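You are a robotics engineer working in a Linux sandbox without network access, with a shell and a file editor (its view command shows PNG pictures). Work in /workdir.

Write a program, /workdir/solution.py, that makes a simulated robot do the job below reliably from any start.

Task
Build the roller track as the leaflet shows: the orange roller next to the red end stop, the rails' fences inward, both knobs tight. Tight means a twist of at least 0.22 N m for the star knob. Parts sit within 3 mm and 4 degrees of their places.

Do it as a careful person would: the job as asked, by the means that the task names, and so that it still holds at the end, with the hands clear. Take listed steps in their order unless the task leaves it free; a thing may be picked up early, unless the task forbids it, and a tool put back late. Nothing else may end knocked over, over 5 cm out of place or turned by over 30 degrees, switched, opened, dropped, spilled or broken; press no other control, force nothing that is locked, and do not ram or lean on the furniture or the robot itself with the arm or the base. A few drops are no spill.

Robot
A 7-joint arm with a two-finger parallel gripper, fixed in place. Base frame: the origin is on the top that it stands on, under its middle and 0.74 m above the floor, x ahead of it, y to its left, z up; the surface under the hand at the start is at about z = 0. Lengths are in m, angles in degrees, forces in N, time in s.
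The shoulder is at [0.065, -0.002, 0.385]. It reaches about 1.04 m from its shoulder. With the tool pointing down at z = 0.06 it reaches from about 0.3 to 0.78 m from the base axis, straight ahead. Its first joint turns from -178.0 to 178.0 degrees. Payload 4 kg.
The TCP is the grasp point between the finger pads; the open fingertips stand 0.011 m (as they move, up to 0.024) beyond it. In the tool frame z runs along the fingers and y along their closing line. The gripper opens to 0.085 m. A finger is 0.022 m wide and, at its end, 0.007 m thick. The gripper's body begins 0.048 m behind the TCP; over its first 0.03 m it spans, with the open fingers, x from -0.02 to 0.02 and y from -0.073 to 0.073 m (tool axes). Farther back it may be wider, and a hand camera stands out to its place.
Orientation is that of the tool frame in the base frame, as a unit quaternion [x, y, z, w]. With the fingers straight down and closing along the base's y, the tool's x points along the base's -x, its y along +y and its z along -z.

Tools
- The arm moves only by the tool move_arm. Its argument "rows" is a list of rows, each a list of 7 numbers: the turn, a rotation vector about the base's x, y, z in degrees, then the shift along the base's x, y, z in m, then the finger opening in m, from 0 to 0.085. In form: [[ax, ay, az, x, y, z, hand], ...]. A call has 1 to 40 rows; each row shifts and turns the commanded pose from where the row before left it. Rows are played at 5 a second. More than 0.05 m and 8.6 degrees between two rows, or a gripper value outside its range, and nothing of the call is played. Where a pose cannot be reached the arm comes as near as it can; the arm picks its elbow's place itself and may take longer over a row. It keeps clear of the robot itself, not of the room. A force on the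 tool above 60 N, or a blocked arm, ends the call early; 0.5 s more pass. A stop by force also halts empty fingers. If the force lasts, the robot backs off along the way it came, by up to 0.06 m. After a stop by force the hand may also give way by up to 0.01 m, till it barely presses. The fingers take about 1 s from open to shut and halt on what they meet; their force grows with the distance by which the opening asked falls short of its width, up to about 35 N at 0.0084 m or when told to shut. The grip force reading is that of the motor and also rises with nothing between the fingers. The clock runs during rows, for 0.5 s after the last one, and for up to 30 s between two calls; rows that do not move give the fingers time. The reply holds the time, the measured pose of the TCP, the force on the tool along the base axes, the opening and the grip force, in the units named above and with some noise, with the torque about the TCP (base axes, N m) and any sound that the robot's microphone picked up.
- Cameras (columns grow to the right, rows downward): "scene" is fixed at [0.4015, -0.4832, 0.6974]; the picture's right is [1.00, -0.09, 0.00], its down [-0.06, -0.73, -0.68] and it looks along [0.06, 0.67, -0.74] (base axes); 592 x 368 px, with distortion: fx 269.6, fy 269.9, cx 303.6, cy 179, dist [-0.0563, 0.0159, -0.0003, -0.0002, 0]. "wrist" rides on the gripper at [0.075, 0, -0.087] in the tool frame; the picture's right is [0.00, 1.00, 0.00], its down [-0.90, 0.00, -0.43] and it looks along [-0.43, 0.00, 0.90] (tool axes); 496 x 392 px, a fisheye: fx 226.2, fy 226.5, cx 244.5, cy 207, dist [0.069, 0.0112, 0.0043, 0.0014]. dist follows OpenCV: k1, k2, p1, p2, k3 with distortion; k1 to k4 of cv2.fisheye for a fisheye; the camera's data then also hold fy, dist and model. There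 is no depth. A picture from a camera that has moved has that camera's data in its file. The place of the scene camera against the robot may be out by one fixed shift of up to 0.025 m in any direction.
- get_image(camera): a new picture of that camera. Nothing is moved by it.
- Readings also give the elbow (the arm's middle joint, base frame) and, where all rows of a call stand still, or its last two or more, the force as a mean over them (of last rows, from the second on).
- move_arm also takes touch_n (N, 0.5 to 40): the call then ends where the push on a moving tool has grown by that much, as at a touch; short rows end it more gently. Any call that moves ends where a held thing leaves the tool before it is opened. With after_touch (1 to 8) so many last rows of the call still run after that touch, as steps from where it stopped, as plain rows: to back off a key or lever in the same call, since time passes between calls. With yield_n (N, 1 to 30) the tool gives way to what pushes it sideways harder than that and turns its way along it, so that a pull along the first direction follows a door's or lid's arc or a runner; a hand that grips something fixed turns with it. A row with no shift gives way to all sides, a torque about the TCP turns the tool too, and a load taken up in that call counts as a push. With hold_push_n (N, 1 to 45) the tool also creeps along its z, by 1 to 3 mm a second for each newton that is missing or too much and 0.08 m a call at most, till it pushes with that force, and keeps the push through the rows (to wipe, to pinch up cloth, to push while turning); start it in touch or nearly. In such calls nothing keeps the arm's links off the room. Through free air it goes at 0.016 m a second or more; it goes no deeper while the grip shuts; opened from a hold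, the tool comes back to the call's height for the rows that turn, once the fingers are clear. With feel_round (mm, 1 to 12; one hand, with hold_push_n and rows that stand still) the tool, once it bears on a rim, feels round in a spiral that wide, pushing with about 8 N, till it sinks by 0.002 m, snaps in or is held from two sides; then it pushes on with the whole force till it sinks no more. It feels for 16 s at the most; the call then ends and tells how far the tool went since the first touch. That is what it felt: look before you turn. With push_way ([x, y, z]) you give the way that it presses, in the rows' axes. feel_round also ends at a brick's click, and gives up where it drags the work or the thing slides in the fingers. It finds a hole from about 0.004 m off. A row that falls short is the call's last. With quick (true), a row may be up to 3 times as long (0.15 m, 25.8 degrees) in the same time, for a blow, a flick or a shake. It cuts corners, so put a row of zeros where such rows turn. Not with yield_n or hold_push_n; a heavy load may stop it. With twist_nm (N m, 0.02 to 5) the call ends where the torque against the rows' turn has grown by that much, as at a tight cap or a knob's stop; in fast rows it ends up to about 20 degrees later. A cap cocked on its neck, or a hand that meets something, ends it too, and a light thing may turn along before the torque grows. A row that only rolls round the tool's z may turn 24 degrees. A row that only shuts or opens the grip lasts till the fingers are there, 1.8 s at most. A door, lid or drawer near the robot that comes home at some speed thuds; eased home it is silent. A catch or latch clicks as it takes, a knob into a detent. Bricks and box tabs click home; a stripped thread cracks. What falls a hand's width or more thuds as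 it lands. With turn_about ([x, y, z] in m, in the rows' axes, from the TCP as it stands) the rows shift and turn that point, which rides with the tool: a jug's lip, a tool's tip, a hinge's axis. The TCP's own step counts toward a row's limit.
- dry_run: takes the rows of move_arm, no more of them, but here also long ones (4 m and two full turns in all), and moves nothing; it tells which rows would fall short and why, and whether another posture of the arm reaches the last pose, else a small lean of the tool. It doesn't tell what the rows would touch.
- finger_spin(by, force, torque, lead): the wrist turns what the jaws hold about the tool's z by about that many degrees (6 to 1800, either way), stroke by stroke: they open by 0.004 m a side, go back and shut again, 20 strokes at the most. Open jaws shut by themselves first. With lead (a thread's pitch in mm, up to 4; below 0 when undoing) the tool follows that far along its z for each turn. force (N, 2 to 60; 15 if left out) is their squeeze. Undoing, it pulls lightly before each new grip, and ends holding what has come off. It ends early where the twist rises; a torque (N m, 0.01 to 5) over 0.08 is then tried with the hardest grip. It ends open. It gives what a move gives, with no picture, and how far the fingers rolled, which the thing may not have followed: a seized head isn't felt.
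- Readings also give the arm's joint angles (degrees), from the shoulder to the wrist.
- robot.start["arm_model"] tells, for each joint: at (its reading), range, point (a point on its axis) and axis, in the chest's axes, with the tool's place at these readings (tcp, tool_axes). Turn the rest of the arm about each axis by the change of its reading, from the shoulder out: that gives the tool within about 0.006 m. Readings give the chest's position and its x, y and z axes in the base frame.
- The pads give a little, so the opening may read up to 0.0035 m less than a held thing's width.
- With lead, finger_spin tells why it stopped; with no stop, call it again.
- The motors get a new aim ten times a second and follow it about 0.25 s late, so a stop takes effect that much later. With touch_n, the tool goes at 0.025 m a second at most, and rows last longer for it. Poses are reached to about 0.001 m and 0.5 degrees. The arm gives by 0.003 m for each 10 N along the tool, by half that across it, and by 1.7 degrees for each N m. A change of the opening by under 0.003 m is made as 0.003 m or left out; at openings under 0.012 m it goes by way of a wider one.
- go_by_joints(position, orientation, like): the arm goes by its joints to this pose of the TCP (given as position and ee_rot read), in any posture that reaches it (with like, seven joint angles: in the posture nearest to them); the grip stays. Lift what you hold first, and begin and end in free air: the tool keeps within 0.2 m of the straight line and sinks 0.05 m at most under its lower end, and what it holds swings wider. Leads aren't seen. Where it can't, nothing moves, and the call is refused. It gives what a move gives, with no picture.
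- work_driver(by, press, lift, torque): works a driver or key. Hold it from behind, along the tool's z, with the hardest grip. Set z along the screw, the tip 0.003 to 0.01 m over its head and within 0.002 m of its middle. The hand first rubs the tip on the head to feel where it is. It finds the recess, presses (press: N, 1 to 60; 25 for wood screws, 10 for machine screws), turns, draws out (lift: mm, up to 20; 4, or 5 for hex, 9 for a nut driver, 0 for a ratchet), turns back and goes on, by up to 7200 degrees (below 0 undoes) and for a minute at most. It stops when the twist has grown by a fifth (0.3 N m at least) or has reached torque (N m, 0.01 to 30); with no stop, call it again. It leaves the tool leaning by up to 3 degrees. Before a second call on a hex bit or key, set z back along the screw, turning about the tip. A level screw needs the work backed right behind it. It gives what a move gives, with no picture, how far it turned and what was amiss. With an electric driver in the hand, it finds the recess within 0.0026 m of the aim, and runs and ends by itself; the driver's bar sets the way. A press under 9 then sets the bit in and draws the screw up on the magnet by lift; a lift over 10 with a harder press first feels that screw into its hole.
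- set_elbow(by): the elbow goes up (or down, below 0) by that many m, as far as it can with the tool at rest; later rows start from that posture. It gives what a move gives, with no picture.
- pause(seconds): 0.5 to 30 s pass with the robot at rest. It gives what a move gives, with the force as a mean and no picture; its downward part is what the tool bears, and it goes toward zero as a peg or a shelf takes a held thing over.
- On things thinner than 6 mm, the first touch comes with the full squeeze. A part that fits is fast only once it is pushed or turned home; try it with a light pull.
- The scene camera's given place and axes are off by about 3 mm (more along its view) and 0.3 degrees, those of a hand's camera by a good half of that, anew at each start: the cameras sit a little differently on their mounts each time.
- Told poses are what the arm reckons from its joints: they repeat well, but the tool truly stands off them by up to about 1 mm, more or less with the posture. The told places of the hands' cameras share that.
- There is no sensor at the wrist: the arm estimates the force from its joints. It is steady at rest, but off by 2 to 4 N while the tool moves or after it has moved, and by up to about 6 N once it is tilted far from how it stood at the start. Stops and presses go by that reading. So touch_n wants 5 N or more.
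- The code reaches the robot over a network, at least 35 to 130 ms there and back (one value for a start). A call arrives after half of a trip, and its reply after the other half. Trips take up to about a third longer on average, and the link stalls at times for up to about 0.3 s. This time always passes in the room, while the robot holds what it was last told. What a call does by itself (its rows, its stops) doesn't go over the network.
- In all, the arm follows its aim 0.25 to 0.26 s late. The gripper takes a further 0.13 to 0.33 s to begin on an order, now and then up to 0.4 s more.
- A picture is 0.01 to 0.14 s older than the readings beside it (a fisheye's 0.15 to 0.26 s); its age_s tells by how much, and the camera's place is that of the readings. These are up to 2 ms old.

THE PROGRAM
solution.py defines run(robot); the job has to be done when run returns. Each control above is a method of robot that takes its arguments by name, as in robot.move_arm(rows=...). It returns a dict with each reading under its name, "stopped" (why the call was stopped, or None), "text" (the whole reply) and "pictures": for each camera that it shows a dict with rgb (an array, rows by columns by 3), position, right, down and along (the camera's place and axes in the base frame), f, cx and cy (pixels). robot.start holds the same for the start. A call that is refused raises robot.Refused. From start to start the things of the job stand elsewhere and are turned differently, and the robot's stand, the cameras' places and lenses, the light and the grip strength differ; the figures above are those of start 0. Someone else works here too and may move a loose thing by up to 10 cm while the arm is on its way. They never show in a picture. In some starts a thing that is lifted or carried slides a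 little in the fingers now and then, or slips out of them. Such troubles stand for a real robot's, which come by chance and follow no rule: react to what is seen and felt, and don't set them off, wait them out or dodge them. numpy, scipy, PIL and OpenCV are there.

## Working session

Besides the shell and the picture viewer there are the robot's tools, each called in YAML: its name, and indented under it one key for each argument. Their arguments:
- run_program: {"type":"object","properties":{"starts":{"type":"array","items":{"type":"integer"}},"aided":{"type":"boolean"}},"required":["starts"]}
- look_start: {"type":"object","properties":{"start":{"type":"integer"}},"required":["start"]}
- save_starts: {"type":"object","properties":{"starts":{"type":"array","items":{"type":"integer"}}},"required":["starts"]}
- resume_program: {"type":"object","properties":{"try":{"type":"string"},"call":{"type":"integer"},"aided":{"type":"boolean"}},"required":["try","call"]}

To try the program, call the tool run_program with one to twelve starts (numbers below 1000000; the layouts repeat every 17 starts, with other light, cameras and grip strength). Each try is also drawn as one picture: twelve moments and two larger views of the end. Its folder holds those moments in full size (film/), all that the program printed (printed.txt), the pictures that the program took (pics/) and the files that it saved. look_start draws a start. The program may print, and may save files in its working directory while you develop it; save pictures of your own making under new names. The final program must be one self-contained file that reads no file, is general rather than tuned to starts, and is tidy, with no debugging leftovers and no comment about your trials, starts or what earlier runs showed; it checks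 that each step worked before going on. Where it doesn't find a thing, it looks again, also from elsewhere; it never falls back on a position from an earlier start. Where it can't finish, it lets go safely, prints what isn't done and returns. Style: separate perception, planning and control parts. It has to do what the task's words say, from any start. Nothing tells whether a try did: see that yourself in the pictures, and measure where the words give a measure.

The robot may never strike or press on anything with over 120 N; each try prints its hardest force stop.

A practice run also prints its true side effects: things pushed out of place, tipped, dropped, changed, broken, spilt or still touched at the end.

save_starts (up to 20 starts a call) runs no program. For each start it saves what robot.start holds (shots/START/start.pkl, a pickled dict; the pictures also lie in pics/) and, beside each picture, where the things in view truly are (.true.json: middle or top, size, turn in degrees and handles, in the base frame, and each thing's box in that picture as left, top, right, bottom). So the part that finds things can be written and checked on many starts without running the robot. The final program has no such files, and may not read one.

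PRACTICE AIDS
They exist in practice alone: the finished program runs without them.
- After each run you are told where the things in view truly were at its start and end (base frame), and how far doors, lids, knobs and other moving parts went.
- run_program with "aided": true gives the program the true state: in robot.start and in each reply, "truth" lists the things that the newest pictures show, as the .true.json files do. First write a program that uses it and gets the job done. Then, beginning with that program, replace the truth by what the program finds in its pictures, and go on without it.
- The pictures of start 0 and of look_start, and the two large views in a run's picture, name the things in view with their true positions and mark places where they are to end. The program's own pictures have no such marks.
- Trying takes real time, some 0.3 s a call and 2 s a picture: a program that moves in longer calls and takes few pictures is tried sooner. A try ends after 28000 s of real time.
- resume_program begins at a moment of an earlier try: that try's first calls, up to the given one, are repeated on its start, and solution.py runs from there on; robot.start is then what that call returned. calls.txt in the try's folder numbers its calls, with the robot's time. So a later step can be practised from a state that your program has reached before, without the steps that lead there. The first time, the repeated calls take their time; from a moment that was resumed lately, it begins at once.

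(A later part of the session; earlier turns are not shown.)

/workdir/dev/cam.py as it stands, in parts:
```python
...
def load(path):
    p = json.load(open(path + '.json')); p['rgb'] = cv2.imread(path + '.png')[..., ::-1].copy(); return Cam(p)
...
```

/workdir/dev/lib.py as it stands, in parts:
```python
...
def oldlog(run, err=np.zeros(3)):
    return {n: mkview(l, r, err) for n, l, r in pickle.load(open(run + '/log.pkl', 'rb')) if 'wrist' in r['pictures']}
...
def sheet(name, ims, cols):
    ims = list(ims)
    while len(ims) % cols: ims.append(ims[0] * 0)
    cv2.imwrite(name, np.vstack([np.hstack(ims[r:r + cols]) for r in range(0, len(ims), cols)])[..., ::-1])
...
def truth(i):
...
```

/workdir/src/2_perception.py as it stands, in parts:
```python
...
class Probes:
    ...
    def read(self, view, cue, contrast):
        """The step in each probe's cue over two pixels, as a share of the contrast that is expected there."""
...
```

View /workdir/start0/pics/000_scene.png

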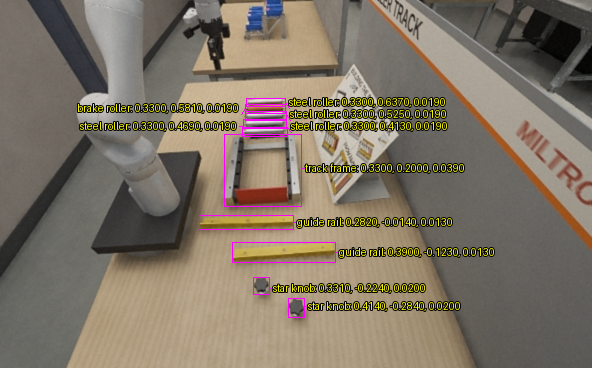

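```bash
cd /workdir; python3 - <<'E'
exec(open('dev/lib.py').read())
for i in range(17):
    T=truth(i)
    print(i,' | '.join(k[:2]+' '+' '.join('(%.2f,%.2f,%d)'%tuple(x) for x in T[k]) for k in ('frame','orange roller','rail','knob','leaflet')), 'st', ' '.join('(%.2f,%.2f)'%tuple(x[:2]) for x in T['steel roller']))
d=pickle.load(open('shots/0/start.pkl','rb')); print(d.keys()); print(d['arm_model'])
E
ls runs/004_start0 runs/004_start0/*; cat runs/004_start0/calls.txt | head -70
```

```text
0 fr (0.33,0.20,-90) | or (0.33,0.58,0) | ra (0.28,-0.01,-3) (0.39,-0.12,0) | kn (0.41,-0.28,42) (0.33,-0.22,-117) | le (0.54,0.24,4) st (0.33,0.64) (0.33,0.41) (0.33,0.53) (0.33,0.47)
1 fr (0.28,0.15,-90) | or (0.28,0.53,0) | ra (0.30,-0.07,2) (0.30,-0.16,-1) | kn (0.26,-0.32,6) (0.53,-0.18,26) | le (0.44,0.23,2) st (0.28,0.59) (0.28,0.36) (0.28,0.47) (0.28,0.42)
2 fr (0.28,0.25,-90) | or (0.28,0.63,0) | ra (0.37,0.05,-3) (0.30,-0.02,1) | kn (0.27,-0.17,-96) (0.47,-0.13,-19) | le (0.49,0.37,10) st (0.28,0.69) (0.28,0.46) (0.28,0.57) (0.28,0.52)
3 fr (0.33,0.20,-90) | or (0.33,0.58,0) | ra (0.37,0.01,3) (0.28,-0.09,-8) | kn (0.14,-0.22,-29) (0.33,-0.18,-169) | le (0.53,0.28,3) st (0.33,0.64) (0.33,0.41) (0.33,0.53) (0.33,0.47)
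4 fr (0.33,0.30,-90) | or (0.33,0.68,0) | ra (0.33,0.09,-8) (0.35,-0.04,15) | kn (0.15,-0.10,-124) (0.28,-0.14,-111) | le (0.54,0.34,-15) st (0.33,0.74) (0.33,0.51) (0.33,0.62) (0.33,0.57)
5 fr (0.28,0.10,-90) | or (0.28,0.48,0) | ra (0.28,-0.14,-7) (0.28,-0.23,4) | kn (0.25,-0.33,-22) (0.39,-0.35,40) | le (0.46,0.19,-4) st (0.28,0.54) (0.28,0.31) (0.28,0.42) (0.28,0.37)
6 fr (0.33,-0.10,-90) | or (0.33,0.28,0) | ra (0.36,-0.31,9) (0.31,-0.39,0) | kn (0.21,-0.56,-128) (0.36,-0.48,-173) | le (0.55,-0.21,4) st (0.33,0.34) (0.33,0.11) (0.33,0.23) (0.33,0.17)
7 fr (0.33,0.10,-90) | or (0.33,0.48,0) | ra (0.32,-0.11,7) (0.38,-0.22,17) | kn (0.19,-0.30,-11) (0.32,-0.33,-94) | le (0.53,0.16,11) st (0.33,0.54) (0.33,0.31) (0.33,0.42) (0.33,0.37)
8 fr (0.33,0.30,-90) | or (0.33,0.68,0) | ra (0.33,0.10,-5) (0.29,-0.03,3) | kn (0.26,-0.19,-147) (0.39,-0.12,37) | le (0.50,0.25,-2) st (0.33,0.74) (0.33,0.51) (0.33,0.62) (0.33,0.57)
9 fr (0.33,0.15,-90) | or (0.33,0.53,0) | ra (0.30,-0.07,10) (0.39,-0.19,-14) | kn (0.15,-0.34,101) (0.36,-0.35,175) | le (0.56,0.13,8) st (0.33,0.59) (0.33,0.36) (0.33,0.47) (0.33,0.42)
10 fr (0.33,0.20,-90) | or (0.33,0.58,0) | ra (0.28,-0.04,-1) (0.35,-0.10,-2) | kn (0.28,-0.17,-129) (0.53,-0.21,-48) | le (0.54,0.27,-6) st (0.33,0.64) (0.33,0.41) (0.33,0.53) (0.33,0.47)
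11 fr (0.33,0.10,-90) | or (0.33,0.48,0) | ra (0.30,-0.13,-179) (0.41,-0.21,-6) | kn (0.20,-0.23,177) (0.31,-0.35,79) | le (0.54,0.10,-4) st (0.33,0.54) (0.33,0.31) (0.33,0.42) (0.33,0.37)
12 fr (0.28,0.15,-90) | or (0.28,0.53,0) | ra (0.23,-0.10,1) (0.27,-0.17,3) | kn (0.23,-0.31,85) (0.43,-0.24,19) | le (0.48,0.18,17) st (0.28,0.59) (0.28,0.36) (0.28,0.47) (0.28,0.42)
13 fr (0.33,0.20,-90) | or (0.33,0.58,0) | ra (0.29,0.00,-3) (0.26,-0.12,-13) | kn (0.25,-0.23,175) (0.31,-0.22,110) | le (0.49,0.28,-5) st (0.33,0.64) (0.33,0.41) (0.33,0.53) (0.33,0.47)
14 fr (0.33,0.30,-90) | or (0.33,0.68,0) | ra (0.29,0.11,2) (0.42,-0.03,-27) | kn (0.29,-0.17,-59) (0.42,-0.15,-138) | le (0.54,0.37,5) st (0.33,0.74) (0.33,0.51) (0.33,0.62) (0.33,0.57)
15 fr (0.30,-0.16,-135) | or (0.57,0.11,-45) | ra (0.13,-0.30,-43) (0.03,-0.32,-55) | kn (-0.10,-0.35,168) (0.10,-0.62,-117) | le (0.39,-0.40,-44) st (0.61,0.15) (0.46,-0.01) (0.53,0.07) (0.49,0.03)
16 fr (0.33,0.15,-90) | or (0.33,0.53,0) | ra (0.28,-0.08,-175) (0.32,-0.15,-3) | kn (0.23,-0.30,112) (0.44,-0.24,29) | le (0.53,0.11,-6) st (0.33,0.59) (0.33,0.36) (0.33,0.47) (0.33,0.42)
dict_keys(['stopped', 'text', 'time', 'position', 'ee_rot', 'force', 'ft_torque', 'grip_width', 'grip_force', 'joint angles', 'elbow', 'chest position', 'chest axes', 'pictures', 'arm_model'])
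{'at': [67.94, 32.98, -10.25, 85.14, 6.38, 62.39, 100.28], 'range': [[-175.0, 175.0], [-126.0, 126.0], [-175.0, 175.0], [2.0, 145.0], [-175.0, 175.0], [-117.0, 117.0], [-175.0, 175.0]], 'point': [[0.06, 0.0, -0.1283], [0.065, -0.002, 0.0], [0.1139, 0.1017, 0.1765], [0.1507, 0.2093, 0.3536], [0.1783, 0.3925, 0.2578], [0.1953, 0.4848, 0.2088], [0.1954, 0.485, 0.0413]], 'axis': [[0.0, 0.0, 1.0], [-0.9268, 0.3756, 0.0], [-0.2044, -0.5045, -0.8389], [-0.9681, 0.2313, 0.0969], [-0.1619, -0.8716, 0.4627], [-0.9833, 0.1818, -0.0017], [-0.0018, -0.0006, 1.0]], 'slides': [False, False, False, False, False, False, False], 'tcp': [0.1957, 0.485, -0.1007], 'tool_axes': [[-1.0, 0.0034, -0.0018], [0.0034, 1.0, 0.0006], [0.0018, 0.0006, -1.0]]}
runs/004_start0/calls.txt
runs/004_start0/film.png
runs/004_start0/log.pkl
runs/004_start0/printed.txt
runs/004_start0/solution.py

runs/004_start0:
calls.txt
film
film.png
log.pkl
pics
printed.txt
solution.py

runs/004_start0/film:
00_0s.png
01_11s.png
02_17s.png
03_28s.png
04_40s.png
05_45s.png
06_56s.png
07_62s.png
08_74s.png
09_85s.png
10_93s.png
11_98s.png

runs/004_start0/pics:
000_scene.json
000_scene.png
000_wrist.json
000_wrist.png
028_wrist.json
028_wrist.png
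033_wrist.json
033_wrist.png
036_wrist.json
036_wrist.png
042_wrist.json
042_wrist.png
046_wrist.json
046_wrist.png
050_wrist.json
050_wrist.png
054_wrist.json
054_wrist.png
062_wrist.json
062_wrist.png
067_wrist.json
067_wrist.png
070_wrist.json
070_wrist.png
076_wrist.json
076_wrist.png
081_wrist.json
081_wrist.png
084_wrist.json
084_wrist.png
089_wrist.json
089_wrist.png
095_wrist.json
095_wrist.png
100_wrist.json
100_wrist.png
103_wrist.json
103_wrist.png
109_wrist.json
109_wrist.png
113_wrist.json
113_wrist.png
1 3.0 s move_arm
2 6.1 s move_arm
3 6.8 s move_arm
4 7.6 s move_arm
5 8.4 s move_arm
6 9.2 s move_arm
7 9.9 s move_arm
8 10.7 s move_arm
9 11.5 s move_arm
10 12.6 s pause
11 13.3 s move_arm
12 14.1 s move_arm
13 14.9 s move_arm
14 15.7 s move_arm
15 16.4 s move_arm
16 17.2 s move_arm
17 18.0 s move_arm
18 18.8 s move_arm
19 19.6 s move_arm
20 20.5 s move_arm
21 21.5 s move_arm
22 22.2 s move_arm
23 23.6 s pause
24 23.7 s get_image
25 25.1 s move_arm
26 26.6 s move_arm
27 28.0 s pause
28 28.1 s get_image
29 29.2 s move_arm
30 30.6 s pause
31 30.6 s get_image
32 32.0 s move_arm
33 32.8 s move_arm
34 33.5 s move_arm
35 34.9 s pause
36 35.0 s get_image
37 35.7 s move_arm
38 36.5 s move_arm
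39 37.9 s pause
40 38.0 s get_image
41 39.6 s move_arm
42 41.0 s pause
43 41.0 s get_image
44 42.2 s move_arm
45 43.2 s move_arm
46 44.6 s pause
47 44.6 s get_image
48 47.0 s move_arm
49 48.4 s move_arm
50 49.6 s move_arm
51 50.4 s move_arm
52 51.7 s pause
53 51.8 s get_image
54 53.5 s move_arm
55 54.9 s move_arm
56 56.3 s pause
57 56.3 s get_image
58 57.5 s move_arm
59 58.9 s pause
60 59.0 s get_image
61 61.9 s move_arm
62 62.7 s move_arm
63 63.5 s move_arm
64 64.9 s pause
65 64.9 s get_image
66 65.7 s move_arm
67 66.5 s move_arm
68 67.9 s pause
69 67.9 s get_image
70 69.0 s move_arm
```

```bash
cd /workdir; cat runs/004_start0/solution.py; cut -c1-260 runs/004_start0/printed.txt | head -90
```

```text
import numpy as np, cv2, pickle, time
from scipy.spatial.transform import Rotation as Rot

def down(yaw, pitch=0.0):
    """tool orientation, fingers down; yaw 0: closing along base y, camera toward -x; pitch>0: wrist leans to +x (camera on the upper side)"""
    return Rot.from_euler('z', yaw, degrees=True) * Rot.from_euler('y', pitch, degrees=True) * Rot.from_quat([0, 1, 0, 0])

class Arm:
    def __init__(s, robot):
        s.r = robot; s.last = robot.start; s.grip = min(0.085, robot.start['grip_width']); s.log = []
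    @property
    def p(s): return np.array(s.last['position'], float)
    @property
    def R(s): return Rot.from_quat(s.last['ee_rot'])
    def rows(s, rows, **k):
        s.last = s.r.move_arm(rows=[[float(v) for v in r] for r in rows], **k); s.grip = rows[-1][6]
        return s.last
    def go(s, p, R=None, grip=None, step=0.04, astep=8.0, still=0, **k):
        R = s.R if R is None else R
        g = s.grip if grip is None else grip
        d = np.array(p) - s.p; a = (R * s.R.inv()).as_rotvec(degrees=True)
        n = int(max(1, np.ceil(np.linalg.norm(d) / step), np.ceil(np.linalg.norm(a) / astep)))
        rows = [list(a / n) + list(d / n) + [g]] * n + [[0]*6+[g]]*still
        while rows:
            s.rows(rows[:40], **k); rows = rows[40:]
            if s.last['stopped']: break
        return s.last
    def show(s, tag=''):
        l = s.last
        print(tag, 't', l['time'], 'p', l['position'], 'q', l['ee_rot'], 'F', l['force'], 'T', l['ft_torque'], 'g', l['grip_width'], l['grip_force'], 'J', l['joint angles'], 'stop', l['stopped'])
    def snap(s, name, cam='wrist'):
        s.last = s.r.pause(seconds=0.8)
        s.show(name)
        r = s.r.get_image(camera=cam)
        s.log.append((name, s.last, r))
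        pickle.dump(s.log, open('log.pkl', 'wb'))
        return r

def run(robot):
    a = Arm(robot)
    def err(tag, p, R):
        print(tag, 'dp', np.round((a.p - p) * 1000, 1), 'dr', np.round((a.R * R.inv()).as_rotvec(degrees=True), 2), 't', a.last['time'], 'F', a.last['force'])
    R = down(-180); p = np.array([0.33, 0.413, 0.10])
    a.go([0.33, 0.413, 0.2], down(-90)); a.go(p, R, grip=0.048); err('arrive', p, R)
    for i in range(3):
        a.rows([[0]*6+[a.grip]]); err('zero', p, R)
    for i in range(4):
        a.go(p, R); err('fix', p, R)
    a.last = robot.pause(seconds=0.5); err('pause', p, R)
    for i in range(5):
        a.rows([[0,0,0,0.0003,0,0,a.grip]]); err('x+.3', p, R)
    for i in range(5):
        a.rows([[0,0,0.15,0,0,0,a.grip]]); err('rz+.15', p, R)
    p = np.array([0.33, 0.413, 0.05]); a.go(p, R); err('low', p, R); a.go(p, R); err('low', p, R); a.snap('pre')
    p = np.array([0.33, 0.413, 0.030]); a.go(p, R, touch_n=8); err('low', p, R); a.show()
    a.rows([[0]*6+[0.0]]); a.show('shut'); a.snap('grip')
    a.go([0.33, 0.413, 0.11], R); a.snap('lift')
    p = np.array([0.33, 0.32, 0.085]); a.go([0.33, 0.32, 0.11], R); a.go(p, R); a.go(p, R); err('hover', p, R); a.snap('hover')
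    p = np.array([0.33, 0.32, 0.067]); a.go(p, R); a.go(p, R); err('hover', p, R); a.snap('hover2')
    a.go([0.33, 0.32, 0.045], R, touch_n=6); a.show('down'); print(a.last['text']); a.snap('in')
    a.rows([[0]*6+[0.045]]); a.show('open'); a.go([0.33, 0.32, 0.12], R); a.snap('out')
    # rail 2: centre (0.39,-0.123), fence at y=-0.1405
    a.go([0.39, 0.0, 0.15], R, grip=0.025)
    p = np.array([0.39, -0.1405, 0.06]); a.go([0.39, -0.1405, 0.15], R); a.go(p, R); a.go(p, R); err('rail', p, R); a.snap('rpre')
    p = np.array([0.39, -0.1405, 0.031]); a.go(p, R, touch_n=8); err('rail', p, R); a.show()
    a.rows([[0]*6+[0.0]]); a.show('shut'); a.snap('rgrip')
    a.go([0.39, -0.1405, 0.14], R); a.snap('rlift')
    R = down(-270)
    a.go([0.41, 0.2, 0.14], R); p = np.array([0.33+0.102-0.0205, 0.2, 0.105]); a.go(p, R); a.go(p, R); err('rhover', p, R); a.snap('rhover')
    p[2] = 0.096; a.go(p, R); a.go(p, R); err('rhover', p, R); a.snap('rhover2')
    p[2] = 0.074; a.go(p, R, touch_n=6); a.show('down'); a.snap('rin')
    a.rows([[0]*6+[0.025]]); a.show('open'); p[2] = 0.13; a.go(p, R); a.snap('rout')
    # knob at (0.414,-0.284) yaw 42
    R = down(-180+42-60)
    a.go([0.414, -0.284, 0.14], R, grip=0.05); p = np.array([0.414, -0.284, 0.08]); a.go(p, R); a.go(p, R); a.snap('kpre')
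    p[2] = 0.049; a.go(p, R, touch_n=8); a.show(); a.rows([[0]*6+[0.0]]); a.show('shut'); a.snap('kgrip')
    p[2] = 0.16; a.go(p, R); a.snap('klift')
    R = down(-180); a.go([0.432, 0.2, 0.16], R); p = np.array([0.432, 0.2, 0.12]); a.go(p, R); a.go(p, R); err('khover', p, R); a.snap('khover')
    p[2] = 0.095; a.go(p, R, touch_n=6); a.show('down'); a.snap('kon')
arrive dp [0.5 1.7 0.7] dr [-0.46  0.23  0.11] t 6.1 F [0.8, 2.3, -1.1]
zero dp [0.1 1.4 0.2] dr [-0.34  0.11  0.11] t 6.8 F [0.6, 1.5, -1.2]
zero dp [0.1 1.4 0.3] dr [-0.34  0.11  0.11] t 7.6 F [0.6, 1.8, -1.1]
zero dp [0.1 1.4 0.2] dr [-0.34  0.11  0.11] t 8.4 F [0.6, 1.8, -1.2]
fix dp [-0.5 -0.4  0.1] dr [0.23 0.11 0.23] t 9.2 F [-0.2, 0.4, -1.6]
fix dp [0.  0.  0.2] dr [-0.23 -0.23 -0.34] t 9.9 F [-1.9, -0.7, -1.1]
fix dp [0.7 0.2 0.6] dr [-0.11 -0.34  0.23] t 10.7 F [-0.9, -0.1, -0.3]
fix dp [-0.1  0.5 -0.8] dr [-0.    0.23  0.23] t 11.5 F [-0.5, -0.7, 0.5]
pause dp [-0.1  0.4 -0.7] dr [-0.    0.23  0.23] t 12.6 F [-0.6, -0.6, 0.5]
x+.3 dp [-0.1  0.4 -0.7] dr [-0.    0.23  0.23] t 13.3 F [-0.5, -0.6, 0.5]
x+.3 dp [-0.1  0.4 -0.7] dr [-0.    0.23  0.23] t 14.1 F [-0.5, -0.8, 0.4]
x+.3 dp [ 1.   0.3 -0.7] dr [-0.11  0.23  0.23] t 14.9 F [-0.9, -0.6, 0.2]
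x+.3 dp [ 1.   0.3 -0.6] dr [-0.11  0.23  0.23] t 15.7 F [-0.8, -0.6, 0.1]
x+.3 dp [ 1.   0.4 -0.6] dr [-0.    0.23  0.23] t 16.4 F [-1.0, -0.6, 0.2]
rz+.15 dp [ 1.   0.3 -0.6] dr [-0.11  0.23  0.23] t 17.2 F [-1.0, -0.7, 0.3]
rz+.15 dp [ 1.   0.3 -0.6] dr [-0.11  0.23  0.23] t 18.0 F [-0.9, -0.7, 0.3]
rz+.15 dp [ 1.   0.3 -0.6] dr [-0.11  0.23  0.23] t 18.8 F [-0.9, -0.6, 0.2]
rz+.15 dp [ 1.   0.3 -0.6] dr [-0.11  0.23  0.23] t 19.6 F [-0.9, -0.8, 0.2]
rz+.15 dp [ 1.   0.4 -0.7] dr [-0.11  0.23  0.69] t 20.5 F [-0.2, -0.9, -0.1]
low dp [0.3 0.  0.1] dr [ 0.34  0.34 -0.11] t 21.5 F [-0.5, 1.2, 0.1]
low dp [ 0.6 -0.5  0.2] dr [-0.34 -0.23 -0.11] t 22.2 F [-0.3, -0.6, -0.5]
pre t 23.6 p [0.3302, 0.4127, 0.05] q [1.0, -0.001, 0.002, 0.003] F [-0.4, -0.5, -0.6] T [0.04, -0.09, 0.05] g 0.0484 0.0 J [74.5, 56.6, 28.3, 97.6, -40.9, 36.7, -23.2] stop None
low dp [-0.9 -0.6 -0.1] dr [ 0.11 -0.23 -0.11] t 25.1 F [-0.1, 0.1, -0.9]
 t 25.1 p [0.3291, 0.4124, 0.0299] q [1.0, -0.001, 0.002, -0.001] F [-0.1, 0.1, -0.9] T [-0.05, -0.03, 0.07] g 0.0484 0.0 J [73.2, 58.5, 26.2, 97.8, -42.4, 33.8, -21.7] stop None
shut t 26.6 p [0.3296, 0.4134, 0.0302] q [1.0, 0.003, -0.001, -0.003] F [-1.2, 2.4, -0.8] T [-0.02, -0.19, 0.01] g 0.0296 35.1 J [72.8, 58.5, 26.0, 97.5, -42.3, 34.2, -21.3] stop None
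grip t 28.0 p [0.3296, 0.4133, 0.0302] q [1.0, 0.003, -0.001, -0.003] F [-1.5, 2.9, -0.6] T [-0.01, -0.18, 0.0] g 0.0296 34.7 J [72.8, 58.5, 26.0, 97.5, -42.3, 34.2, -21.3] stop None
lift t 30.6 p [0.3304, 0.4121, 0.1099] q [1.0, 0.001, 0.002, 0.001] F [-1.3, -0.3, -3.7] T [0.08, -0.11, 0.01] g 0.0296 34.9 J [77.0, 50.3, 32.8, 97.8, -37.1, 43.2, -25.6] stop None
hover dp [-0.4  0.2  0. ] dr [-0.11 -0.46  0.34] t 33.5 F [0.5, 0.2, -2.2]
hover t 34.9 p [0.3295, 0.3202, 0.0853] q [1.0, 0.003, 0.004, 0.001] F [0.4, 0.4, -2.2] T [-0.01, 0.01, -0.06] g 0.0296 34.9 J [68.6, 47.0, 27.1, 113.3, -41.9, 29.5, -11.2] stop None
hover dp [-0.7  0.  -0.7] dr [ 0.11 -0.23  0.34] t 36.5 F [-1.4, -0.1, -4.4]
hover2 t 37.9 p [0.3296, 0.3201, 0.0666] q [1.0, 0.003, 0.002, -0.001] F [-1.3, 0.0, -4.3] T [0.05, -0.17, 0.05] g 0.0296 34.6 J [66.5, 49.1, 24.4, 113.3, -43.7, 26.8, -9.3] stop None
down t 39.6 p [0.3296, 0.3206, 0.0492] q [1.0, -0.002, -0.003, -0.001] F [-0.2, 0.2, -4.3] T [0.07, -0.01, 0.09] g 0.0296 34.6 J [64.8, 51.3, 22.2, 112.7, -45.1, 25.1, -8.4] stop stopped in row 1: the force on the tool changed by as much as was asked; the comm
time: 39.6
position: [0.3296, 0.3206, 0.0492]
ee_rot: [1.0, -0.002, -0.003, -0.001]
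force: [-0.2, 0.2, -4.3]
ft_torque: [0.07, -0.01, 0.09]
grip_width: 0.0296
grip_force: 34.6
joint angles: [64.8, 51.3, 22.2, 112.7, -45.1, 25.1, -8.4]
elbow: [0.2059, 0.2961, 0.646]
joints allow a turn about the tool's z of: [190.0, -290.0]
chest position: [-0.0001, 0.0001, 0.3847]
chest axes: [[1.0, 0.0, 0.0], [0.0, 1.0, 0.0], [0.0, 0.0, 1.0]]
stopped in row 1: the force on the tool changed by as much as was asked; the commanded pose now lies on the row's line, as far along as the tool got
in t 41.0 p [0.3296, 0.3206, 0.0494] q [1.0, -0.002, -0.003, -0.001] F [-0.4, 0.1, -4.2] T [0.03, 0.01, 0.08] g 0.0296 35.0 J [64.8, 51.3, 22.2, 112.7, -45.1, 25.1, -8.4] stop None
open t 42.2 p [0.3306, 0.3207, 0.0495] q [1.0, -0.002, -0.003, -0.001] F [-0.4, 0.2, -2.4] T [-0.01, -0.03, -0.04] g 0.0447 0.3 J [64.8, 51.3, 22.3, 112.6, -45.0, 25.2, -8.4] stop None
out t 44.6 p [0.3288, 0.3195, 0.1192] q [1.0, 0.003, 0.002, 0.002] F [0.2, 1.1, -1.8] T [-0.25, 0.09, -0.01] g 0.0447 0.0 J [70.8, 42.9, 30.5, 112.9, -37.3, 34.2, -15.0] stop None
rail dp [ 0.1 -0.6 -0.3] dr [ 0.23 -0.34 -0.11] t 50.4 F [-0.1, 1.4, 0.0]
rpre t 51.7 p [0.39, -0.1409, 0.0597] q [1.0, -0.001, 0.003, -0.002] F [-0.1, 1.2, 0.0] T [-0.17, -0.13, 0.02] g 0.0247 0.0 J [-16.2, 45.9, 10.2, 124.3, -37.8, 12.6, 60.4] stop None
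rail dp [0.3 0.6 0.2] dr [-0.23 -0.23 -0.  ] t 53.5 F [0.6, 1.0, 1.2]
 t 53.5 p [0.3903, -0.1399, 0.0312] q [1.0, 0.0, 0.002, 0.002] F [0.6, 1.0, 1.2] T [-0.11, 0.1, -0.04] g 0.0247 0.1 J [-18.5, 50.4, 6.2, 123.8, -38.8, 7.4, 61.1] stop None
shut t 54.9 p [0.3903, -0.1402, 0.0312] q [1.0, 0.001, 0.002, 0.002] F [0.3, 0.1, 1.5] T [-0.01, 0.51, 0.03] g 0.0029 30.1 J [-18.7, 50.3, 6.0, 123.8, -38.8, 7.3, 61.2] stop None
rgrip t 56.3 p [0.3903, -0.1403, 0.0312] q [1.0, 0.001, 0.002, 0.002] F [-1.0, -0.8, 0.8] T [0.02, -0.14, -0.11] g 0.0029 29.8 J [-18.7, 50.3, 6.0, 123.8, -38.8, 7.3, 61.2] stop None
rlift t 58.9 p [0.39, -0.1411, 0.1403] q [1.0, -0.001, -0.002, 0.001] F [-1.1, 0.9, -2.4] T [-0.24, -0.23, -0.06] g 0.0029 30.5 J [-4.6, 34.9, 25.5, 123.3, -31.1, 28.2, 54.0] stop None
rhover dp [0.1 0.2 0. ] dr [ 0.24 -0.24 -0.4 ] t 63.5 F [1.5, 1.4, -2.3]
rhover t 64.9 p [0.4116, 0.2002, 0.1051] q [-0.705, 0.71, 0.0, 0.003] F [1.3, 1.2, -2.3] T [-0.17, 0.11, 0.09] g 0.0029 30.8 J [61.3, 49.8, 47.9, 116.4, -58.7, 41.7, -65.5] stop None
rhover dp [-1.   0.8  0.9] dr [-0.32 -0.16  0.16] t 66.5 F [1.8, 0.2, -3.5]
rhover2 t 67.9 p [0.4106, 0.201, 0.0965] q [0.708, -0.706, 0.003, 0.001] F [1.6, 0.7, -3.2] T [-0.01, 0.19, 0.02] g 0.0029 30.4 J [61.2, 50.9, 47.0, 116.3, -59.4, 40.9, -65.1] stop None
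down t 69.0 p [0.4105, 0.2009, 0.0947] q [0.708, -0.706, 0.001, -0.001] F [1.0, -0.6, -3.4] T [0.18, 0.15, 0.11] g 0.0029 29.7 J [60.7, 50.9, 46.4, 116.5, -60.0, 40.4, -64.3] stop stopped in row 1: the force on the tool changed by as much as was asked; the com
rin t 70.3 p [0.4105, 0.201, 0.0949] q [0.708, -0.706, 0.001, -0.001] F [1.0, -0.7, -3.3] T [0.2, 0.14, 0.12] g 0.0029 30.2 J [60.7, 50.9, 46.4, 116.5, -60.0, 40.4, -64.3] stop None
open t 71.6 p [0.4106, 0.201, 0.0949] q [0.708, -0.706, 0.001, -0.001] F [1.0, -0.7, -2.0] T [0.2, 0.14, 0.11] g 0.0247 0.0 J [60.7, 50.9, 46.4, 116.5, -60.0, 40.4, -64.3] stop None
rout t 73.7 p [0.4115, 0.1992, 0.1293] q [0.708, -0.706, 0.001, -0.001] F [-0.4, 0.9, -1.1] T [-0.15, -0.1, -0.05] g 0.0247 0.1 J [62.9, 47.0, 50.5, 115.9, -54.2, 44.0, -68.4] stop None
kpre t 81.6 p [0.4132, -0.2842, 0.0801] q [0.988, -0.156, 0.001, 0.001] F [-0.6, 0.4, 0.5] T [0.01, -0.08, -0.05] g 0.0499 0.0 J [-22.2, 49.5, 25.5, 106.3, -37.3, 32.6, 54.0] stop None
 t 83.5 p [0.4145, -0.2841, 0.0483] q [0.988, -0.156, 0.001, 0.001] F [0.6, 1.1, 1.4] T [-0.15, 0.03, 0.01] g 0.0499 0.1 J [-24.0, 53.1, 22.4, 105.9, -39.3, 28.7, 55.5] stop None
shut t 85.4 p [0.4143, -0.2842, 0.0484] q [0.988, -0.156, 0.001, 0.001] F [0.6, 1.0, 1.7] T [-0.14, 0.06, 0.01] g 0.0325 34.9 J [-24.0, 53.1, 22.4, 105.9, -39.2, 28.7, 55.6] stop None
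kgrip t 86.8 p [0.4143, -0.2842, 0.0484] q [0.988, -0.156, 0.001, 0.001] F [0.5, 1.0, 1.7] T [-0.15, 0.05, 0.02] g 0.0325 34.7 J [-24.0, 53.1, 22.4, 105.9, -39.3, 28.7, 55.6] stop None
klift t 89.4 p [0.4136, -0.2838, 0.16] q [0.988, -0.156, 0.0, -0.002] F [-1.8, 0.7, -1.4] T [-0.11, -0.29, -0.01] g 0.0325 34.5 J [-17.8, 41.0, 32.2, 104.6, -30.8, 43.5, 48.7] stop None
khover dp [-0.4 -0.2 -0.3] dr [ 0.34 -0.23 -0.11] t 94.2 F [-0.9, 1.6, -0.8]
khover t 95.6 p [0.4316, 0.2, 0.1196] q [1.0, -0.001, 0.001, -0.002] F [-0.9, 1.7, -0.8] T [-0.2, -0.13, 0.19] g 0.0325 34.7 J [46.5, 42.3, 27.0, 112.2, -34.2, 33.2, 3.6] stop None
down t 97.0 p [0.4323, 0.2, 0.1113] q [1.0, 0.0, 0.002, -0.002] F [0.3, 1.7, -1.0] T [-0.23, -0.13, 0.07] g 0.0325 34.3 J [45.8, 43.3, 26.0, 112.3, -34.8, 31.9, 4.1] stop stopped in row 1: the force on the tool changed by as much as was asked; the commanded po
kon t 98.3 p [0.4322, 0.2001, 0.1114] q [1.0, 0.0, 0.002, -0.002] F [0.0, 1.6, -0.8] T [-0.22, -0.11, 0.07] g 0.0325 34.5 J [45.8, 43.3, 26.0, 112.3, -34.8, 32.0, 4.1] stop None
```

```bash
cd /workdir; python3 - <<'E'
exec(open('dev/lib.py').read())
L=oldlog('runs/004_start0',np.array([1.31,-.39,1.25])/1000)
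print(list(L))
ks=['pre','grip','lift','hover','hover2','in','rpre','rgrip','rhover','rhover2','rin','rout','kpre','kgrip','khover','kon']
sheet('m1.png',[L[k].rgb for k in ks],4)
E
```

```text
['pre', 'grip', 'lift', 'hover', 'hover2', 'in', 'out', 'rpre', 'rgrip', 'rlift', 'rhover', 'rhover2', 'rin', 'rout', 'kpre', 'kgrip', 'klift', 'khover', 'kon']
```

View /workdir/m1.png

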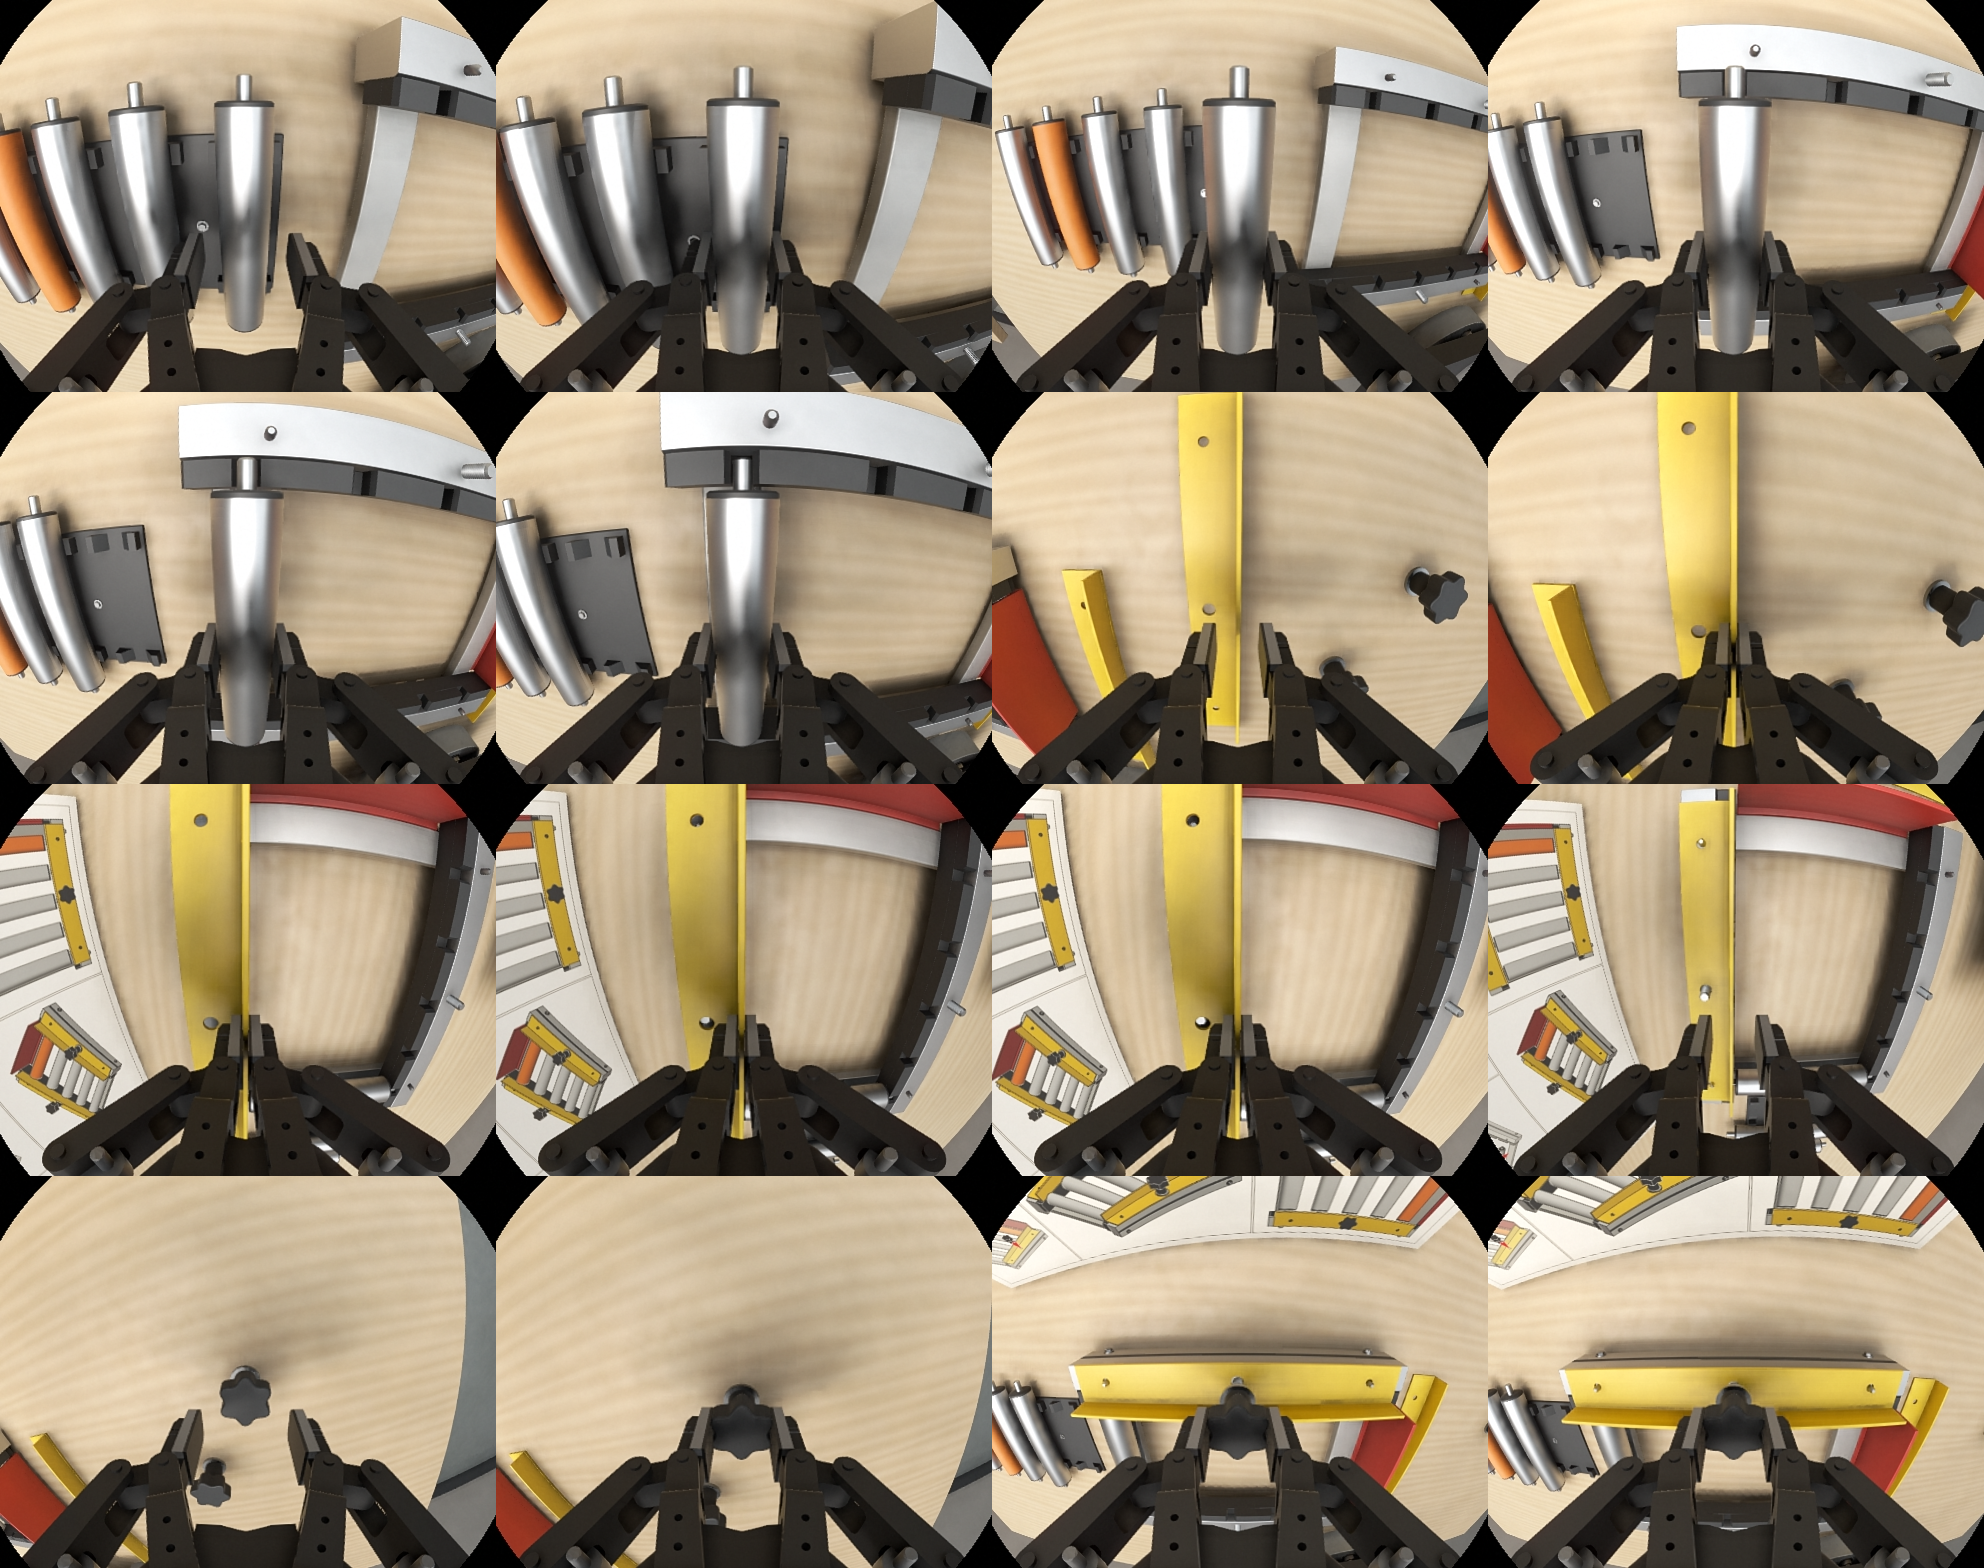

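```bash
cd /workdir; sed -n '/^def run/,$p' runs/006_start0/solution.py; cut -c1-200 runs/006_start0/printed.txt | sed 's/ J \[.*\] stop/ stop/' | head -70
```

```text
def run(robot):
    a = Arm(robot); a.grip = 0.0
    a.last = robot.pause(seconds=0.5); a.show()
    def sh(t):
        l = a.last; print(t, l['time'], l['position'], 'yaw', round(a.R.as_euler('xyz', degrees=True)[2], 1), 'F', l['force'], 'T', l['ft_torque'], l['grip_width'], l['grip_force'], l['stopped'], [x for x in l['text'].split('\n')[14:]], [(t['centre'], t['yaw']) for t in l.get('truth', []) if 'knob' in t['name']][:1])
    a.rows([[0]*7]); sh('shut')
    for i in range(10):
        a.rows([[0,0,3,0,0,0,0]]); sh('undo')
    for i in range(36):
        a.rows([[0,0,-2.5,0,0,0,0]]); sh('turn')
 t 315.0 p [0.4341, 0.1996, 0.1005] q [0.961, -0.275, -0.006, -0.002] F [-0.6, -0.5, -2.5] T [0.1, -0.1, 0.03] g 0.0484 0.0 stop None
shut 316.9 [0.4341, 0.1996, 0.1005] yaw -32.2 F [-1.7, 0.8, -1.7] T [0.43, -0.35, 0.28] 0.0325 35.0 None [] [([0.433, 0.2, 0.068], 27.0)]
undo 317.7 [0.4341, 0.1996, 0.1005] yaw -29.9 F [-1.8, 2.1, -1.2] T [0.57, -0.13, -0.26] 0.0328 34.5 None [] [([0.433, 0.2, 0.068], 29.0)]
undo 318.5 [0.4341, 0.1996, 0.1005] yaw -26.7 F [0.8, 3.1, 0.4] T [-0.6, 0.05, -0.23] 0.0328 34.9 None [] [([0.433, 0.2, 0.068], 32.0)]
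undo 319.2 [0.4341, 0.1996, 0.1004] yaw -23.7 F [-2.1, -0.3, 1.1] T [0.52, -0.2, -0.43] 0.0328 34.3 None [] [([0.433, 0.2, 0.068], 35.0)]
undo 320.0 [0.4342, 0.1996, 0.1004] yaw -20.6 F [-0.1, -0.1, 1.2] T [-0.44, -0.09, -0.35] 0.0328 35.0 None [] [([0.433, 0.2, 0.068], 39.0)]
undo 320.8 [0.4342, 0.1996, 0.1003] yaw -17.5 F [1.4, -0.2, 1.4] T [-0.49, 0.28, -0.34] 0.0325 35.1 None [] [([0.433, 0.2, 0.068], 42.0)]
undo 321.6 [0.4342, 0.1996, 0.1003] yaw -14.2 F [-0.6, 3.5, -0.9] T [-0.06, -0.26, 0.26] 0.0325 34.6 None [] [([0.433, 0.2, 0.068], 45.0)]
undo 322.4 [0.4342, 0.1997, 0.1003] yaw -11.1 F [1.4, -0.2, 1.8] T [0.3, 0.47, -0.24] 0.0325 35.0 None [] [([0.433, 0.2, 0.068], 49.0)]
undo 323.1 [0.4342, 0.1997, 0.1003] yaw -8.3 F [-1.1, 2.5, -1.2] T [0.29, -0.04, -0.1] 0.0325 35.3 None [] [([0.433, 0.2, 0.068], 52.0)]
undo 323.9 [0.4342, 0.1997, 0.1003] yaw -5.0 F [0.3, 0.6, 0.5] T [-0.53, -0.09, -0.12] 0.0325 34.7 None [] [([0.433, 0.2, 0.069], 55.0)]
undo 324.7 [0.4342, 0.1997, 0.1003] yaw -2.2 F [1.1, 1.4, -2.2] T [-0.5, -0.01, 0.01] 0.0325 35.1 None [] [([0.433, 0.2, 0.069], 58.0)]
turn 325.4 [0.4342, 0.1997, 0.1003] yaw -4.2 F [0.5, 2.4, -2.1] T [-0.28, 0.0, 0.12] 0.0325 35.2 None [] [([0.433, 0.2, 0.069], 55.0)]
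turn 326.2 [0.4342, 0.1997, 0.1003] yaw -6.9 F [-0.6, 2.3, -2.4] T [-0.59, -0.29, 0.26] 0.0325 35.1 None [] [([0.433, 0.2, 0.068], 53.0)]
turn 327.0 [0.4342, 0.1997, 0.1002] yaw -9.4 F [-1.7, 1.6, -2.1] T [0.29, -0.18, 0.03] 0.0325 34.9 None [] [([0.433, 0.2, 0.068], 50.0)]
turn 327.8 [0.4342, 0.1997, 0.1002] yaw -11.7 F [-2.4, 2.5, -1.3] T [0.2, -0.25, 0.22] 0.0325 34.8 None [] [([0.433, 0.2, 0.068], 48.0)]
turn 328.6 [0.4342, 0.1997, 0.1002] yaw -14.3 F [-0.3, 0.9, 1.0] T [-0.08, 0.26, 0.03] 0.0325 35.0 None [] [([0.433, 0.2, 0.068], 46.0)]
turn 329.3 [0.4342, 0.1997, 0.1002] yaw -16.7 F [-1.1, 1.6, -0.6] T [0.37, -0.25, 0.26] 0.0325 34.9 None [] [([0.433, 0.2, 0.068], 44.0)]
turn 330.1 [0.4342, 0.1997, 0.1002] yaw -19.0 F [-0.8, -0.2, 1.9] T [-0.01, 0.1, -0.04] 0.0325 34.9 None [] [([0.433, 0.2, 0.068], 41.0)]
turn 330.9 [0.4341, 0.1996, 0.1002] yaw -21.3 F [-0.6, 0.9, 0.8] T [-0.66, 0.04, 0.39] 0.0325 34.9 None [] [([0.433, 0.2, 0.068], 39.0)]
turn 331.7 [0.4341, 0.1996, 0.1001] yaw -23.5 F [0.7, 1.2, -0.1] T [-0.47, -0.46, 0.64] 0.0325 35.1 None [] [([0.433, 0.2, 0.068], 37.0)]
turn 332.4 [0.4341, 0.1996, 0.1001] yaw -26.2 F [0.5, 0.8, 0.0] T [-0.56, 0.26, 0.38] 0.0325 34.9 None [] [([0.433, 0.2, 0.068], 35.0)]
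turn 333.2 [0.4342, 0.1996, 0.1001] yaw -28.6 F [-0.5, 0.1, 0.2] T [0.19, -0.52, 0.78] 0.0325 35.1 None [] [([0.433, 0.2, 0.068], 32.0)]
turn 334.2 [0.434, 0.1996, 0.1001] yaw -30.9 F [2.4, 0.0, -0.3] T [-0.32, 0.09, 0.66] 0.0328 35.0 None [] [([0.433, 0.2, 0.068], 30.0)]
turn 335.0 [0.434, 0.1996, 0.1001] yaw -33.2 F [-1.0, 0.3, 2.8] T [-0.05, 0.3, 0.83] 0.0328 34.4 None [] [([0.433, 0.2, 0.068], 28.0)]
turn 336.6 [0.4338, 0.1993, 0.1001] yaw -35.9 F [-0.2, 0.9, -2.3] T [-0.13, -0.54, 0.75] 0.0328 34.9 None [] [([0.433, 0.2, 0.068], 26.0)]
turn 337.4 [0.4337, 0.1991, 0.1002] yaw -38.1 F [-2.2, -1.1, -0.4] T [-0.02, -0.22, 0.96] 0.0328 35.1 None [] [([0.433, 0.199, 0.068], 24.0)]
turn 338.1 [0.4337, 0.1991, 0.1002] yaw -40.2 F [0.8, -3.4, -4.1] T [0.11, -0.43, 0.91] 0.0333 34.5 None [] [([0.433, 0.199, 0.068], 22.0)]
turn 338.9 [0.4337, 0.199, 0.1003] yaw -42.6 F [2.8, -4.5, -3.7] T [0.16, 0.03, 0.99] 0.0333 34.5 None [] [([0.433, 0.199, 0.068], 20.0)]
turn 339.7 [0.4337, 0.199, 0.1003] yaw -45.0 F [0.1, -4.2, -1.4] T [0.17, -0.16, 1.02] 0.0333 34.6 None [] [([0.433, 0.199, 0.068], 18.0)]
turn 340.6 [0.4337, 0.1989, 0.1001] yaw -47.6 F [1.2, -4.2, -0.6] T [0.07, 0.17, 1.29] 0.0335 34.6 None [] [([0.433, 0.199, 0.068], 17.0)]
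turn 341.4 [0.4337, 0.199, 0.1001] yaw -49.8 F [-0.4, -3.5, 0.3] T [0.06, -0.22, 1.1] 0.0335 34.4 None [] [([0.433, 0.199, 0.068], 15.0)]
turn 342.1 [0.4334, 0.1992, 0.1001] yaw -52.6 F [0.7, -4.1, -1.4] T [0.12, 0.23, 1.0] 0.0343 35.0 None [] [([0.433, 0.199, 0.068], 15.0)]
turn 342.9 [0.4336, 0.199, 0.1001] yaw -55.1 F [1.1, -4.8, -0.8] T [0.21, 0.44, 1.04] 0.0348 34.6 None [] [([0.433, 0.199, 0.068], 15.0)]
turn 343.7 [0.4337, 0.1988, 0.1001] yaw -57.6 F [-0.3, -4.6, -0.3] T [0.17, -0.13, 0.97] 0.0356 35.0 None [] [([0.433, 0.199, 0.068], 15.0)]
turn 344.4 [0.4335, 0.1991, 0.1] yaw -60.1 F [0.3, -3.1, -1.4] T [-0.05, 0.5, 1.0] 0.0359 34.0 None [] [([0.433, 0.199, 0.068], 14.0)]
turn 345.2 [0.4335, 0.1991, 0.1001] yaw -62.8 F [0.2, -3.0, -0.9] T [-0.02, 0.11, 0.96] 0.0364 34.3 None [] [([0.433, 0.199, 0.068], 14.0)]
turn 346.0 [0.4335, 0.1991, 0.1001] yaw -65.6 F [-2.0, -3.8, -0.8] T [0.09, -0.23, 0.83] 0.0369 34.4 None [] [([0.433, 0.199, 0.068], 14.0)]
turn 346.8 [0.4333, 0.1994, 0.1002] yaw -68.0 F [-1.0, -1.5, -1.0] T [-0.06, 0.36, 0.78] 0.0369 35.1 None [] [([0.433, 0.199, 0.068], 14.0)]
turn 347.6 [0.4335, 0.1988, 0.1002] yaw -70.8 F [-2.8, -1.6, -1.0] T [-0.21, -0.07, 0.74] 0.0372 35.3 None [] [([0.433, 0.199, 0.068], 14.0)]
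turn 348.3 [0.4336, 0.1987, 0.1003] yaw -73.4 F [-4.0, -1.7, -0.4] T [-0.23, 0.05, 0.73] 0.0372 34.8 None [] [([0.433, 0.199, 0.068], 14.0)]
turn 349.1 [0.4335, 0.1986, 0.1003] yaw -75.8 F [-3.4, -1.8, -0.9] T [-0.25, -0.08, 0.74] 0.0372 35.0 None [] [([0.433, 0.199, 0.068], 13.0)]
turn 349.9 [0.4335, 0.1986, 0.1004] yaw -78.4 F [-3.8, -1.1, -1.7] T [-0.3, -0.17, 0.72] 0.0372 34.3 None [] [([0.433, 0.199, 0.068], 13.0)]
turn 350.7 [0.4334, 0.1985, 0.1005] yaw -81.0 F [-2.9, -1.3, -0.5] T [-0.2, -0.05, 0.57] 0.0372 34.2 None [] [([0.433, 0.199, 0.068], 13.0)]
turn 351.4 [0.4334, 0.1986, 0.1006] yaw -83.5 F [-2.9, -1.5, 0.1] T [-0.3, 0.22, 0.57] 0.0372 35.0 None [] [([0.433, 0.199, 0.068], 13.0)]
turn 352.2 [0.4334, 0.1987, 0.1009] yaw -86.4 F [-3.0, -2.4, 0.2] T [-0.04, 0.07, 0.43] 0.0369 34.3 None [] [([0.433, 0.199, 0.068], 13.0)]
turn 353.0 [0.4334, 0.199, 0.101] yaw -88.9 F [-2.5, -2.2, -0.3] T [-0.1, 0.12, 0.39] 0.0364 34.5 None [] [([0.433, 0.199, 0.068], 13.0)]
turn 353.8 [0.4334, 0.1994, 0.1012] yaw -91.5 F [-3.4, 0.5, -1.2] T [-0.13, -0.05, 0.31] 0.0359 34.8 None [] [([0.433, 0.199, 0.068], 13.0)]
```

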